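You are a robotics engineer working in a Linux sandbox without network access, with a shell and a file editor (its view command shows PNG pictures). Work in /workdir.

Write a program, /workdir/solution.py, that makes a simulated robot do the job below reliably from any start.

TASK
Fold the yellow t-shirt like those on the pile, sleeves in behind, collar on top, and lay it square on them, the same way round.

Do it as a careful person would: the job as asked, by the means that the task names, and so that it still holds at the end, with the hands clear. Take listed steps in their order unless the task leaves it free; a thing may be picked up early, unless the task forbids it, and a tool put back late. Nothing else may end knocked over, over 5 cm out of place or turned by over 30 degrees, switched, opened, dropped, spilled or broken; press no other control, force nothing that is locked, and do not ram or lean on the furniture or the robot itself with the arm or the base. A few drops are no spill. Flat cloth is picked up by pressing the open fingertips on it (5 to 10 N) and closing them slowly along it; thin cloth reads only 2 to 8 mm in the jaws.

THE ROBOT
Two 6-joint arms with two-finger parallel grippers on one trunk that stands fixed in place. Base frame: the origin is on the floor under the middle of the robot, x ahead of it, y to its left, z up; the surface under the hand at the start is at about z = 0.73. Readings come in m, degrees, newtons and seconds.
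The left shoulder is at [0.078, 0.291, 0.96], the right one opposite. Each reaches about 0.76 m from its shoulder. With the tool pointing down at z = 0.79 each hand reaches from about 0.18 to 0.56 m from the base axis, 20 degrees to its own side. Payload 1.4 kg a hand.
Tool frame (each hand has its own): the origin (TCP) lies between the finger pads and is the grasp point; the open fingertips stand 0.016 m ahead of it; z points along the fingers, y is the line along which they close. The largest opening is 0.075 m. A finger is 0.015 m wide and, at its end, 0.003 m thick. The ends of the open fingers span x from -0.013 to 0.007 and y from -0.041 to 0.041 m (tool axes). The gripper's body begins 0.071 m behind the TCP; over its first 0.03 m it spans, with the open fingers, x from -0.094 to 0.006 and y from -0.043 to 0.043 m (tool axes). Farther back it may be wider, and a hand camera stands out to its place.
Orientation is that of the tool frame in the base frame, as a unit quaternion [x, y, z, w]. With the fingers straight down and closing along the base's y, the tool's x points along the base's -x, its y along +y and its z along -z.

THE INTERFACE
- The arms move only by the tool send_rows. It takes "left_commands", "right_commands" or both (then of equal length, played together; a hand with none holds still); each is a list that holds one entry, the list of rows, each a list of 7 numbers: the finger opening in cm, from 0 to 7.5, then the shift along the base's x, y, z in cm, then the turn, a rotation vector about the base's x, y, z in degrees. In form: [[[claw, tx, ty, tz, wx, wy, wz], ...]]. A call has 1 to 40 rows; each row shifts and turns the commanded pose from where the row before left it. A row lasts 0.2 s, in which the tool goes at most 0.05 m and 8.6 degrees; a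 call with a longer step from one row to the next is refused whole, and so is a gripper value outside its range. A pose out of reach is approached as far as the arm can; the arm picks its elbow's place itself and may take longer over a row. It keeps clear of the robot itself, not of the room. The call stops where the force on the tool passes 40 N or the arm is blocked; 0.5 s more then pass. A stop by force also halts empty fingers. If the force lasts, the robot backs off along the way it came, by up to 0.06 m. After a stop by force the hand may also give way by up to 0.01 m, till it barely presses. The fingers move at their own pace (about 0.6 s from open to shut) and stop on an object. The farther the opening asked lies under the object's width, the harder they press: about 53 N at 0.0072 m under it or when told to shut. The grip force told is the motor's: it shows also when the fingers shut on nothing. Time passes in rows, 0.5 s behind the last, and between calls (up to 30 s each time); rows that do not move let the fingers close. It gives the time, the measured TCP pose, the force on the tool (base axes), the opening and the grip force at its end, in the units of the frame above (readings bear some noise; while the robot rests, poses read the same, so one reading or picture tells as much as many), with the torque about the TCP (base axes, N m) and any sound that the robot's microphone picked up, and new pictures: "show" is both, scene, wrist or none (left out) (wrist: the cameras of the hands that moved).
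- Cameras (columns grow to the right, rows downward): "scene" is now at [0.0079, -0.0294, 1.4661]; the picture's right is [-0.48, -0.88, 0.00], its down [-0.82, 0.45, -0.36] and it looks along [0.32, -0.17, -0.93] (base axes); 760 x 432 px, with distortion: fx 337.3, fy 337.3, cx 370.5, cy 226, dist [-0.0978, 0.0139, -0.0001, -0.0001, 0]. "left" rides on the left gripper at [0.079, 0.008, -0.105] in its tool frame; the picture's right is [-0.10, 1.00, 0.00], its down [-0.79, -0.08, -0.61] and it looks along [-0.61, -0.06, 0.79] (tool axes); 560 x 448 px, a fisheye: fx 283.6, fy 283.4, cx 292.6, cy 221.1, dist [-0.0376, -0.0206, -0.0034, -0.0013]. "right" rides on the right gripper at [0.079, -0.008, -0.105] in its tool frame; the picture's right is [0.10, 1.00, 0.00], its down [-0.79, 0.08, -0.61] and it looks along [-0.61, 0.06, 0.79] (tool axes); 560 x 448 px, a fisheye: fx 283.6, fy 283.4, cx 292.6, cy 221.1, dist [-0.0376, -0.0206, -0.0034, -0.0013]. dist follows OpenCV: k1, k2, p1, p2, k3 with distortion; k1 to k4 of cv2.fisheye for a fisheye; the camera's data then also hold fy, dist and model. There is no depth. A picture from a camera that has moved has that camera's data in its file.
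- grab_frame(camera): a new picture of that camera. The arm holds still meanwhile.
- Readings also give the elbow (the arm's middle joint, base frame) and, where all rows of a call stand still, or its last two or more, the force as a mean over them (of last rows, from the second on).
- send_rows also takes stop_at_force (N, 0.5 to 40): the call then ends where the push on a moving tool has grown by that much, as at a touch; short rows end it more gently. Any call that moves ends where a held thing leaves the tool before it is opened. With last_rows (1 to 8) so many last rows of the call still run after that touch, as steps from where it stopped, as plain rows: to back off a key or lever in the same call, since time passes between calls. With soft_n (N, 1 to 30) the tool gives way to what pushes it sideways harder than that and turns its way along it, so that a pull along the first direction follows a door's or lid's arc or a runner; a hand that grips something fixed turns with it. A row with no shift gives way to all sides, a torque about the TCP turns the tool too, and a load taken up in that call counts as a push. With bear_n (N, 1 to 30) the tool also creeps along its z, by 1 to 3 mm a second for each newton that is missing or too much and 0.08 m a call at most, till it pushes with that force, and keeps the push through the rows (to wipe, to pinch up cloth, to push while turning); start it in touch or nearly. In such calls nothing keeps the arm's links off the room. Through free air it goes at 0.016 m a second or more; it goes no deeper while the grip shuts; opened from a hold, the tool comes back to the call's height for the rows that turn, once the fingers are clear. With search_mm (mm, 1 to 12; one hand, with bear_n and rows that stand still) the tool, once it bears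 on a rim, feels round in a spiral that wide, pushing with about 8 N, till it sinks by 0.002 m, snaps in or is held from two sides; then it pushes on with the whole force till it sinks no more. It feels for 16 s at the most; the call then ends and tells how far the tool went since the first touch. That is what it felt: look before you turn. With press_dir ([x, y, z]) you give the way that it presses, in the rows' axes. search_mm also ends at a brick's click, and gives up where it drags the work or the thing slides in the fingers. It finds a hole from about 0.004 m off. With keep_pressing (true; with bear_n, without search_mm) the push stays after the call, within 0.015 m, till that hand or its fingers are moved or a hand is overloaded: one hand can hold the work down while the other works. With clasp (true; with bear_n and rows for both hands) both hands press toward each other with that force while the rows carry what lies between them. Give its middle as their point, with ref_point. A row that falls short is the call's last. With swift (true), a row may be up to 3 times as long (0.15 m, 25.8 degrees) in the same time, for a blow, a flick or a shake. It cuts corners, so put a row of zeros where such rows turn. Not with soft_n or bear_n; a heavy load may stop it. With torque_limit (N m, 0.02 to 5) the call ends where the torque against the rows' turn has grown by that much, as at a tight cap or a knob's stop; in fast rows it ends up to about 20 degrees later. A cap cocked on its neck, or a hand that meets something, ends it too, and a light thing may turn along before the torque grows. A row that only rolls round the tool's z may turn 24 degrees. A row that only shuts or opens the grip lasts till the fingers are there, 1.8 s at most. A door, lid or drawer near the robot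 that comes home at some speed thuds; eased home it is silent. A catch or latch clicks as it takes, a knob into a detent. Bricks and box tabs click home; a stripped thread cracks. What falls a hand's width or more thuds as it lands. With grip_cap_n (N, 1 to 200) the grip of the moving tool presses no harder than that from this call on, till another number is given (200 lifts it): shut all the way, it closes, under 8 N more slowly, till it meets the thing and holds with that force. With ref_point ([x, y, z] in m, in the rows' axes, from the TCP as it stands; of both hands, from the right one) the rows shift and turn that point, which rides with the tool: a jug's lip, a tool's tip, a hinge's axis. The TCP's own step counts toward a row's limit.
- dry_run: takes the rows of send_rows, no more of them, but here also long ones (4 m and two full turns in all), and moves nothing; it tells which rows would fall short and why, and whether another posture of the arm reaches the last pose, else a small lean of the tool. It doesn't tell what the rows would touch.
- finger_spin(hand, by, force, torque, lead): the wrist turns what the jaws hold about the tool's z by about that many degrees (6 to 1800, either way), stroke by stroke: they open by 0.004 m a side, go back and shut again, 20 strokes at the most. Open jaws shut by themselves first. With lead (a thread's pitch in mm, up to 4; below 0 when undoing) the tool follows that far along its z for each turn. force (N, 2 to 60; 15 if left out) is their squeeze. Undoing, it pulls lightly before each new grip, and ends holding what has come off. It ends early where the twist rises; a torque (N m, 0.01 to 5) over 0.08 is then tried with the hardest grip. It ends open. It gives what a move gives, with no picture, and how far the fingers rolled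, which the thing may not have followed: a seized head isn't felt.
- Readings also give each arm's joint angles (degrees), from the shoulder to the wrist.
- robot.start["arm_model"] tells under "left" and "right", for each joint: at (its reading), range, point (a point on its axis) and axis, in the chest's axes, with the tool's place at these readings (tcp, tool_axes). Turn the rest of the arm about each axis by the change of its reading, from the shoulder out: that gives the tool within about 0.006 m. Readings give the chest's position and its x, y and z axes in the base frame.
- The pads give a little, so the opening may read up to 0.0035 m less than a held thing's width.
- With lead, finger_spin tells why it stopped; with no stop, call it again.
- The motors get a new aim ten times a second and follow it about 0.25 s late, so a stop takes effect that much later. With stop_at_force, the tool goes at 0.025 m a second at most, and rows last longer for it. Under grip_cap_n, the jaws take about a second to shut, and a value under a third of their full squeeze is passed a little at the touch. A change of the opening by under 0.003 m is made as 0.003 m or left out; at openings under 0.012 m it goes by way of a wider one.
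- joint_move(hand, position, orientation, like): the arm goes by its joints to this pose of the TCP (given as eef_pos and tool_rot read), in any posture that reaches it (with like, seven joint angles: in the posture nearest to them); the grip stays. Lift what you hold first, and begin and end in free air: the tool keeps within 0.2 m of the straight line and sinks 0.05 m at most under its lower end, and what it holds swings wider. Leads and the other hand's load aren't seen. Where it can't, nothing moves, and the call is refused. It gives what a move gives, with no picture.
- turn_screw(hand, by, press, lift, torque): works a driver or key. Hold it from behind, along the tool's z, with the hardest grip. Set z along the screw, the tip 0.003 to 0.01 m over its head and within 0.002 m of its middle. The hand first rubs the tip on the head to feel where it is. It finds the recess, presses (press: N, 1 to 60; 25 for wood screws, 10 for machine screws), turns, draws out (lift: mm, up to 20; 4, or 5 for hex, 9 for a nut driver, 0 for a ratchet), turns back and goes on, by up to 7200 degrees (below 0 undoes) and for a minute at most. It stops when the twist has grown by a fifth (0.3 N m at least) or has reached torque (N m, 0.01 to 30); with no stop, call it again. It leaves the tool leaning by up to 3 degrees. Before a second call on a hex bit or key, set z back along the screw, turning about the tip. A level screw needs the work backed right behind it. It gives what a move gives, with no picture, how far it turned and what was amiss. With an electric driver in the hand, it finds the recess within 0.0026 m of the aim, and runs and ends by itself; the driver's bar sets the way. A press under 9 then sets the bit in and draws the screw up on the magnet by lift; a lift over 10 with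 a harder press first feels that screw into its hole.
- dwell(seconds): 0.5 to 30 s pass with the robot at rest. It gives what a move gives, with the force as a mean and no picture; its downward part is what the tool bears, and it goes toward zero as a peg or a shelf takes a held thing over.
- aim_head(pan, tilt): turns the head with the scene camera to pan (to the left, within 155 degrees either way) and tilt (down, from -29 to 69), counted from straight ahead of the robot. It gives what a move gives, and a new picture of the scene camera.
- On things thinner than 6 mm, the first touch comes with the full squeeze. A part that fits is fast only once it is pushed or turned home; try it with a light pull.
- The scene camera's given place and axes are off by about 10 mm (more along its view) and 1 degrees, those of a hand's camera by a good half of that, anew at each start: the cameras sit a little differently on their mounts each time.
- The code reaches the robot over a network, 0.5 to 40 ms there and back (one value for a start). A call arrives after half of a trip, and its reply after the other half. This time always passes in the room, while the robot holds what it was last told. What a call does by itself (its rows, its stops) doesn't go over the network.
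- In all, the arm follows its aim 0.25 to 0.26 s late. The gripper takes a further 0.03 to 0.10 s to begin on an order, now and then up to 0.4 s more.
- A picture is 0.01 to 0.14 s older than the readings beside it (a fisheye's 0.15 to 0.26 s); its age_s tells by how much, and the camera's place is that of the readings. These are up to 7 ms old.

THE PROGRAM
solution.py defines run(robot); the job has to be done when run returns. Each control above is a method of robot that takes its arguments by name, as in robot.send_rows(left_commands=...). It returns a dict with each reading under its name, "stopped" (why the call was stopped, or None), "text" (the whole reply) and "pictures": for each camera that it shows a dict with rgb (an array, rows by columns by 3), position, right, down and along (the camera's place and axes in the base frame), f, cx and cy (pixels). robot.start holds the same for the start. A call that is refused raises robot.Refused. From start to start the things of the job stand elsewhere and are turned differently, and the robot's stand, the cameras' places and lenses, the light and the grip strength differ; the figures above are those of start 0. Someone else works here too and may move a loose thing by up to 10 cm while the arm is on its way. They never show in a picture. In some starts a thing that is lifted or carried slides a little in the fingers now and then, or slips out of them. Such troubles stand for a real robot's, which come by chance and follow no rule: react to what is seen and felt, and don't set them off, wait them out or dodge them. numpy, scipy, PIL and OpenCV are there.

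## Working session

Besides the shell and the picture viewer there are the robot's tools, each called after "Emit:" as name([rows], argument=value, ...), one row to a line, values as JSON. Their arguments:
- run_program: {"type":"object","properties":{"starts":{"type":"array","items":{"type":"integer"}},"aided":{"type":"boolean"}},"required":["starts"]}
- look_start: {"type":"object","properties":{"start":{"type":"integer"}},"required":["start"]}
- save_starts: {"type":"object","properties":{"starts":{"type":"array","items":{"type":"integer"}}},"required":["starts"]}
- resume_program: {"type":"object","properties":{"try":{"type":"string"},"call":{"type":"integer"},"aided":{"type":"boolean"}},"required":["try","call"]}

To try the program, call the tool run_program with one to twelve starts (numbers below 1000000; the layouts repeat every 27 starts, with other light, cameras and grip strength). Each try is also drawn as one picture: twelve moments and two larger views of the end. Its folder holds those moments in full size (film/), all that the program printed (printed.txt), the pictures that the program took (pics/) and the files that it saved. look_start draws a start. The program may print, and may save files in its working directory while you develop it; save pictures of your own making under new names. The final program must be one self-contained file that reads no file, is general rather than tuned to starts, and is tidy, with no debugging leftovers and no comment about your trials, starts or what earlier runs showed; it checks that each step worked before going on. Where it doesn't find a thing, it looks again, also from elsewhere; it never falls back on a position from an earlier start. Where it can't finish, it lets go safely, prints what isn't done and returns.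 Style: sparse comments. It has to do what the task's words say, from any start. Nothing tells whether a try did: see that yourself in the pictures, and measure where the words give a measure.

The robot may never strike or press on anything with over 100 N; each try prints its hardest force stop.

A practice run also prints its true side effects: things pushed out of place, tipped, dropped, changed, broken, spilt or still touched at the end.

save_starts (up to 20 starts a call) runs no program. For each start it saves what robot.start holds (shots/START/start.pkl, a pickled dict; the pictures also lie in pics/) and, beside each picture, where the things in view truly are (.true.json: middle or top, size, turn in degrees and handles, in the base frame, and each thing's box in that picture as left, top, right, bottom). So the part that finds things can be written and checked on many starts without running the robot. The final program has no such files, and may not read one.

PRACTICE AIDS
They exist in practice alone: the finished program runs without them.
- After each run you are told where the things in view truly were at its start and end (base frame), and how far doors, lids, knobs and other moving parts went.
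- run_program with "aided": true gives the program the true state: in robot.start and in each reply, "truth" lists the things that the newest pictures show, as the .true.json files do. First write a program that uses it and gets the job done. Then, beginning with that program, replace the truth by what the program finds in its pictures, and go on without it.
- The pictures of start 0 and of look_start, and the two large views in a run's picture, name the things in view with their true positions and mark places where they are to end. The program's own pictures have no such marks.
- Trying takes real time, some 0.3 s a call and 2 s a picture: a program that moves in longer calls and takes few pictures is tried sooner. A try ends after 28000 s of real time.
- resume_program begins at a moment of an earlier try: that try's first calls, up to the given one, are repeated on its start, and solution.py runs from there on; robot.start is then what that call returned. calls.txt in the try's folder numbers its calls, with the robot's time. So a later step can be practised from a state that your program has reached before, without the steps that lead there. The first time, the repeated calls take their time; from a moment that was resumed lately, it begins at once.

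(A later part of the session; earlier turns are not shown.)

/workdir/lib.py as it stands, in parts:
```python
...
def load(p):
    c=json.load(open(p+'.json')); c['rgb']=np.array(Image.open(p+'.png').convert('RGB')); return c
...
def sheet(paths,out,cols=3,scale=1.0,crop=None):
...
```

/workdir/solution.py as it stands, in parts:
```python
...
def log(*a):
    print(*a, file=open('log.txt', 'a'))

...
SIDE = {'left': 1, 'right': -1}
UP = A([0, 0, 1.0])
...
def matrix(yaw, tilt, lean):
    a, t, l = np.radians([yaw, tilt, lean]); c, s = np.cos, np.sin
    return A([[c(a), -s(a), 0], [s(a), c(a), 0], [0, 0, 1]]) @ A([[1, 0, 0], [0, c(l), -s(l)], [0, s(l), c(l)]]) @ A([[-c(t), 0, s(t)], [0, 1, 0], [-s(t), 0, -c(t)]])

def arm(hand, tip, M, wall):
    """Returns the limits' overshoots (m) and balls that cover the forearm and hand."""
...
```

View /workdir/v/a.png

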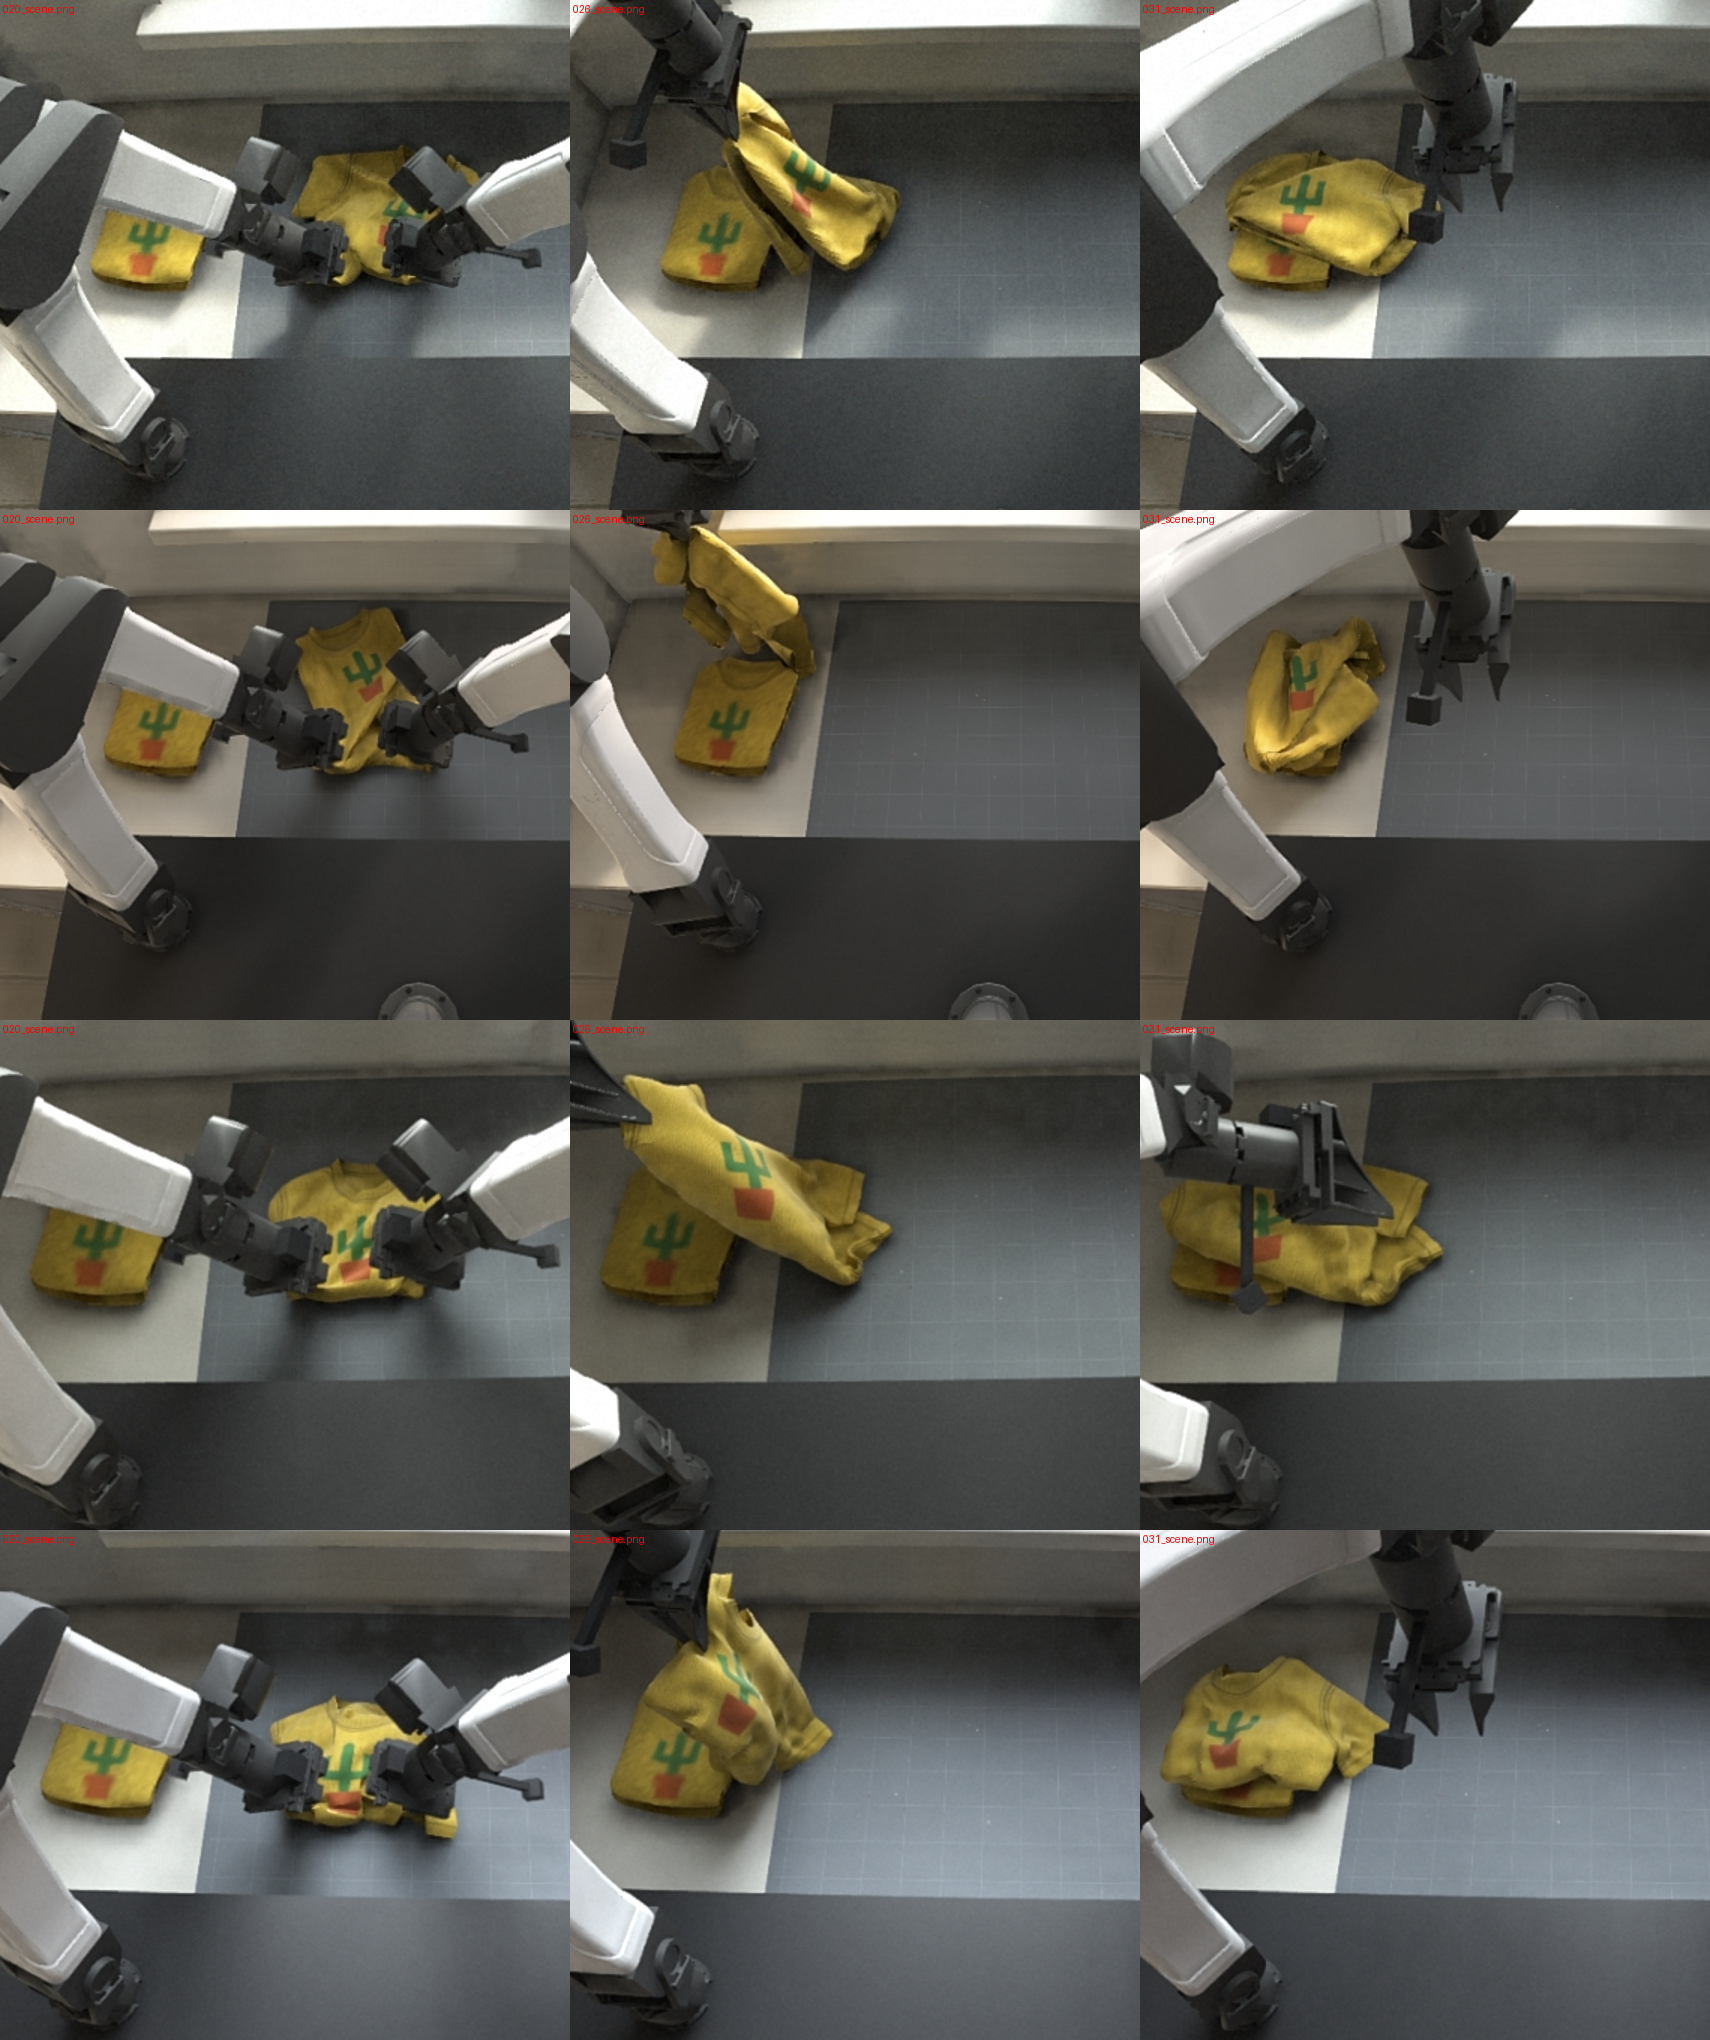

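```bash
cd /workdir && python3 - <<'E'
import json,glob,re,numpy as np
from lib import *
sheet(['runs/009_start10/pics/003_left.png','runs/009_start10/film/04_11s.png'],'v/a.png',2)
import solution as S
A=np.array
for f in sorted(glob.glob('runs/009*/log.txt')):
    s=f.split('/')[1][9:]
    tr=[t for g in glob.glob(f'shots/{s}/pics/*.true.json') for t in json.load(open(g))['things'] if t['name']=='checked towel'][0]
    wall=0.64+tr['centre'][0]-0.256
    L=open(f).read().split('\n')
    for i,l in enumerate(L):
        if '|' not in l or l.startswith(' '): continue
        notes=''
        for m in L[i+1:]:
            if not m.startswith('    !'): break
            notes+=m
        for m in re.finditer(r'\| (\w) (\S+) (\S+) (\S+) \((\S+) (\S+) (\S+)\)',l):
            h={'l':'left','r':'right'}[m[1]]; v=[float(x) for x in m.groups()[1:]]
            over,C,rad=S.arm(h,A(v[:3]),S.matrix(*v[3:]),wall)
            dx=np.maximum(wall-0.05-C[:,0],0); dz=np.maximum(np.abs(C[:,2]-0.915)-0.015,0); g=np.hypot(dx,dz)-rad
            hit=re.search(r'the %s (\w+) leant on something, up to (\d+)'%h,notes)
            blocked='blocked' in notes
            if (hit and blocked and l.startswith('shut')) or (not hit and g.min()<0.008): print(s,l[:4],h,v,'gap %.3f ball %d at'%(g.min(),g.argmin()),(C[g.argmin()]-[wall,0,0]).round(3),hit.groups() if hit else '')
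E
```

```text
0 shut right [0.405, -0.133, 0.787, -1.0, -12.0, -2.0] gap 0.007 ball 10 at [-0.095 -0.107  0.944] ('forearm', '32')
0 over left [0.516, 0.089, 0.761, -60.0, 6.0, 0.0] gap -0.015 ball 10 at [-0.056  0.037  0.954] 
0 shut left [0.53, 0.082, 0.751, -60.0, 8.0, 1.0] gap -0.023 ball 10 at [-0.049  0.035  0.947] ('forearm', '27')
0 shut right [0.38, -0.105, 0.803, -4.0, -21.0, -4.0] gap 0.008 ball 10 at [-0.098 -0.079  0.936] ('forearm', '73')
10 over left [0.441, 0.079, 0.781, 18.0, -7.0, 1.0] gap -0.006 ball 10 at [-0.077  0.073  0.951] 
10 shut left [0.433, 0.083, 0.779, 18.0, -8.0, 2.0] gap -0.005 ball 10 at [-0.081  0.075  0.946] 
10 shut right [0.389, -0.133, 0.797, 21.0, -17.0, 0.0] gap 0.017 ball 10 at [-0.106 -0.072  0.941] ('forearm', '192')
10 open left [0.424, 0.086, 0.776, 18.0, -10.0, 4.0] gap -0.006 ball 10 at [-0.083  0.075  0.937] 
10 over left [0.491, 0.092, 0.767, -32.0, 2.0, -1.0] gap -0.015 ball 10 at [-0.058  0.047  0.954] 
10 shut left [0.502, 0.088, 0.762, -32.0, 5.0, -1.0] gap -0.015 ball 10 at [-0.055  0.048  0.954] 
10 shut right [0.428, -0.141, 0.794, -28.0, -2.0, -7.0] gap 0.021 ball 10 at [-0.097 -0.127  0.968] ('forearm', '42')
10 open left [0.507, 0.086, 0.759, -32.0, 6.0, -1.0] gap -0.017 ball 10 at [-0.053  0.048  0.953] 
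10 shut right [0.387, -0.093, 0.78, -17.0, -15.0, -1.0] gap 0.019 ball 10 at [-0.109 -0.094  0.932] ('forearm', '43')
19 shut left [0.426, 0.11, 0.74, 1.0, -8.0, 0.0] gap -0.004 ball 10 at [-0.086  0.088  0.907] 
19 shut right [0.417, -0.092, 0.782, 2.0, -8.0, -1.0] gap 0.011 ball 10 at [-0.097 -0.06   0.949] ('forearm', '31')
19 open left [0.437, 0.109, 0.737, 1.0, -8.0, 0.0] gap -0.015 ball 10 at [-0.075  0.087  0.904] 
19 over left [0.498, 0.128, 0.764, -22.0, 3.0, 0.0] gap -0.017 ball 10 at [-0.051  0.092  0.953] 
19 shut right [0.52, -0.095, 0.77, 37.0, 9.0, -1.0] gap -0.014 ball 0 at [-0.057 -0.083  0.883] 
19 open left [0.512, 0.122, 0.747, -22.0, 10.0, 0.0] gap -0.021 ball 10 at [-0.059  0.095  0.946] 
20 over left [0.469, 0.04, 0.76, -4.0, 1.0, -1.0] gap -0.011 ball 10 at [-0.074  0.01   0.946] 
20 shut left [0.464, 0.043, 0.732, -4.0, 1.0, -1.0] gap -0.011 ball 10 at [-0.079  0.013  0.918] 
20 open left [0.454, 0.049, 0.752, -4.0, -1.0, 0.0] gap -0.007 ball 10 at [-0.083  0.016  0.934] 
20 over left [0.512, 0.059, 0.761, 42.0, 5.0, -1.0] gap -0.019 ball 10 at [-0.052  0.058  0.951] 
20 shut right [0.374, -0.124, 0.788, -6.0, -21.0, -3.0] gap 0.013 ball 10 at [-0.103 -0.106  0.921] ('forearm', '44')
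25 shut right [0.401, -0.073, 0.8, -11.0, -15.0, -7.0] gap 0.005 ball 10 at [-0.092 -0.044  0.947] ('forearm', '57')
25 over right [0.49, -0.069, 0.769, -7.0, 7.0, 0.0] gap -0.001 ball 10 at [-0.072 -0.045  0.963] 
25 shut left [0.428, 0.162, 0.791, 8.0, -10.0, 3.0] gap -0.006 ball 10 at [-0.076  0.147  0.952] ('forearm', '43')
25 shut right [0.513, -0.06, 0.762, -7.0, 11.0, 2.0] gap -0.006 ball 10 at [-0.063 -0.042  0.962] 
25 open right [0.525, -0.055, 0.76, -6.0, 16.0, 5.0] gap -0.005 ball 1 at [-0.07  -0.04   0.881] 
26 shut left [0.433, 0.053, 0.734, -16.0, -5.0, -1.0] gap 0.004 ball 10 at [-0.094  0.008  0.908] 
26 open left [0.427, 0.059, 0.775, -17.0, -7.0, 0.0] gap 0.007 ball 10 at [-0.095  0.008  0.944] 
3 over right [0.444, -0.157, 0.773, 1.0, -4.0, 0.0] gap -0.006 ball 10 at [-0.078 -0.137  0.949] 
3 shut left [0.437, 0.033, 0.768, 2.0, -3.0, 0.0] gap 0.007 ball 10 at [-0.094  0.004  0.946] ('forearm', '28')
3 shut right [0.443, -0.157, 0.773, 1.0, -4.0, 0.0] gap -0.005 ball 10 at [-0.079 -0.137  0.949] 
37 shut right [0.388, -0.126, 0.79, 9.0, -16.0, -1.0] gap 0.015 ball 10 at [-0.104 -0.084  0.937] ('forearm', '39')
37 open left [0.43, 0.076, 0.755, -5.0, -5.0, 0.0] gap 0.004 ball 10 at [-0.094  0.042  0.929] 
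64 over left [0.436, 0.082, 0.766, 16.0, -5.0, 0.0] gap -0.000 ball 10 at [-0.088  0.075  0.941] 
64 shut left [0.443, 0.078, 0.766, 16.0, -4.0, 0.0] gap -0.003 ball 10 at [-0.084  0.069  0.943] 
64 shut right [0.414, -0.122, 0.774, -17.0, -6.0, -2.0] gap 0.017 ball 10 at [-0.105 -0.114  0.945] ('forearm', '30')
64 open left [0.437, 0.082, 0.772, 15.0, -6.0, 1.0] gap -0.004 ball 10 at [-0.083  0.071  0.944] 
64 over left [0.516, 0.092, 0.757, 25.0, 8.0, -2.0] gap -0.017 ball 10 at [-0.052  0.085  0.953] 
8 over right [0.481, -0.067, 0.774, 20.0, 2.0, 0.0] gap -0.004 ball 10 at [-0.067 -0.024  0.961] 
8 over left [0.52, 0.148, 0.774, 54.0, 11.0, 0.0] gap -0.014 ball 0 at [-0.064  0.173  0.888] 
8 over right [0.521, -0.09, 0.765, 20.0, 25.0, 0.0] gap 0.005 ball 0 at [-0.086 -0.11   0.889] 
8 open right [0.515, -0.092, 0.768, 21.0, 24.0, 0.0] gap 0.008 ball 0 at [-0.09  -0.111  0.891] 
8 shut left [0.436, 0.095, 0.74, 21.0, -3.0, 0.0] gap 0.005 ball 10 at [-0.095  0.092  0.918] 
```

View /workdir/v/a.png

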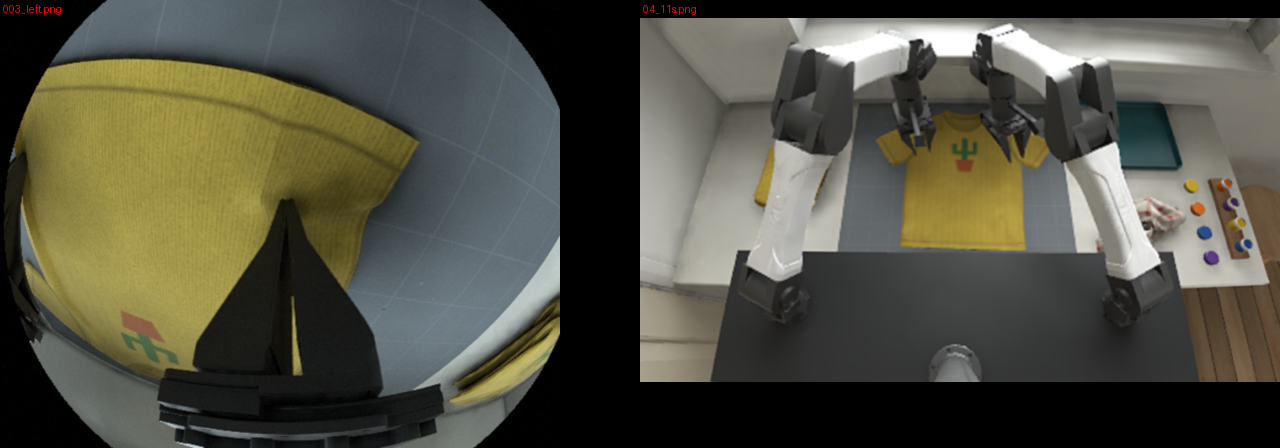

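```bash
cd /workdir && cat > /tmp/fit.py <<'E'
import json,glob,numpy as np,sys
sys.path.insert(0,'/workdir')
import solution as S
from scipy.optimize import least_squares
A=np.array;UP=S.UP
def joints(hand,tip,M):
    wc = tip - M @ (S.TIP + [0.044, 0, 0.1675]); base = A([0.06, 0.3 * S.SIDE[hand], 0.96]); d = wc - base
    r = np.hypot(d[0], d[1]); er = A([d[0] / r, d[1] / r, 0]); z = M[:, 2]
    pitch = np.arctan2(z @ er, z[2]) % (2 * np.pi)
    j4 = wc - 0.0739 * (np.sin(pitch) * er + np.cos(pitch) * UP)
    r4 = (j4 - base) @ er - 0.02; z4 = j4[2] - 0.96; D = np.hypot(r4, z4)
    bend = np.arccos(np.clip((D * D - 0.264 ** 2 - 0.2521 ** 2) / (2 * 0.264 * 0.2521), -1, 1))
    q2 = np.arctan2(r4, z4) - np.arctan2(0.2521 * np.sin(bend), 0.264 + 0.2521 * np.cos(bend))
    out = -np.cos(pitch) * er + np.sin(pitch) * UP
    elbow = base + (0.02 + 0.264 * np.sin(q2)) * er + 0.264 * np.cos(q2) * UP
    n=np.cross(UP,er)
    return np.cross([UP,n,n,n,out,z],tip-A([base,base+0.02*er,elbow,j4,wc,wc]))
D=[dict(d,s=f.split('/')[1][9:]) for f in glob.glob('/workdir/runs/009*/out.json') for d in json.load(open(f))]
D=[d for d in D if 0.001<d['gap']<0.006]
J=[joints(d['h'],A(d['p']),S.matrix(d['yaw'],d['tilt'],0)) for d in D]
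E=A([A(d['p'])-d['cmd'] for d in D]); F=A([d['Fz'] for d in D])
def pred(c): 
    k=A([c[0],c[0],c[1],c[2],c[2],c[2]]); return A([(j.T*k)@j[:,2]*(f-c[3]) for j,f in zip(J,F)])
r=least_squares(lambda c:(pred(c)-E).ravel(),[1/80,1/80,1/10,1]); print(1/r.x[:3],r.x[3],(pred(r.x)-E).std(0),E.std(0))
for d,e,p in list(zip(D,E,pred(r.x)))[::6]: print(d['h'][0],np.round(d['p'],3),int(d['tilt']),d['Fz'],(e*1000).round(),(p*1000).round())
z=A([d['p'][2] for d in D]); X=A([[1,d['Fz'],d['tilt'],d['p'][0]-0.4,d['h']=='left'] for d in D],float); w=np.linalg.lstsq(X,z,rcond=None)[0]; print(w.round(5),(X@w-z).std())
E
python3 /tmp/fit.py
```

```text
[  78.97250127 -608.90123526   35.89134509] -3.186615321526235 [0.01325548 0.00412521 0.00701732] [0.0144142 0.0090781 0.0088292]
l [0.253 0.075 0.734] -7 22.3 [  5. -14.  33.] [  3. -12.  27.]
l [0.505 0.105 0.733] 20 3.6 [ 1. -3. 10.] [ 9. -4. 18.]
r [ 0.224 -0.129  0.734] -13 17.0 [ 3. 15. 24.] [-2.  7. 16.]
l [0.369 0.063 0.736] -14 6.2 [ 6. -1. 15.] [ 2. -4. 19.]
l [0.254 0.027 0.734] -7 14.2 [ 5. -9. 23.] [  3. -11.  23.]
l [0.386 0.043 0.734] -14 6.4 [ 8. -6. 18.] [ 2. -3. 22.]
l [0.258 0.086 0.733] -5 23.2 [ 5.  2. 34.] [ 2. -6. 28.]
l [0.404 0.085 0.729] 8 11.9 [15. -6. 31.] [12. -7. 28.]
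r [ 0.531 -0.086  0.736] 25 6.2 [11.  6. 32.] [15.  7. 29.]
l [0.252 0.085 0.732] -7 15.4 [ 3.  2. 24.] [ 1. -6. 19.]
r [ 0.407 -0.116  0.743] 30 9.4 [31. 16. 22.] [14.  6. 22.]
r [ 0.261 -0.104  0.732] -3 25.1 [ 5. 15. 32.] [ 4.  9. 26.]
r [ 0.251 -0.083  0.732] -7 16.0 [ 4. 14. 23.] [ 1.  7. 20.]
l [0.426 0.073 0.731] -4 12.5 [ 5. -6. 30.] [ 9. -8. 34.]
l [0.335 0.027 0.73 ] 8 4.1 [ 1. -2.  8.] [ 4. -5. 12.]
r [ 0.261 -0.11   0.732] -3 13.0 [ 5.  7. 16.] [ 2.  5. 15.]
r [ 0.239 -0.158  0.732] -13 8.7 [ 2.  1. 13.] [-2.  0. 10.]
r [ 0.476 -0.17   0.73 ] -3 8.6 [ 3.  4. 28.] [ 8.  2. 27.]
r [ 0.405 -0.12   0.731] 8 10.7 [-3.  6. -2.] [11.  6. 23.]
r [ 0.402 -0.068  0.737] 30 10.0 [18. 14. 23.] [17. 11. 27.]
[ 7.3366e-01 -4.0000e-05  2.0000e-05 -3.5400e-03 -3.8000e-04] 0.0033323162772694774
```

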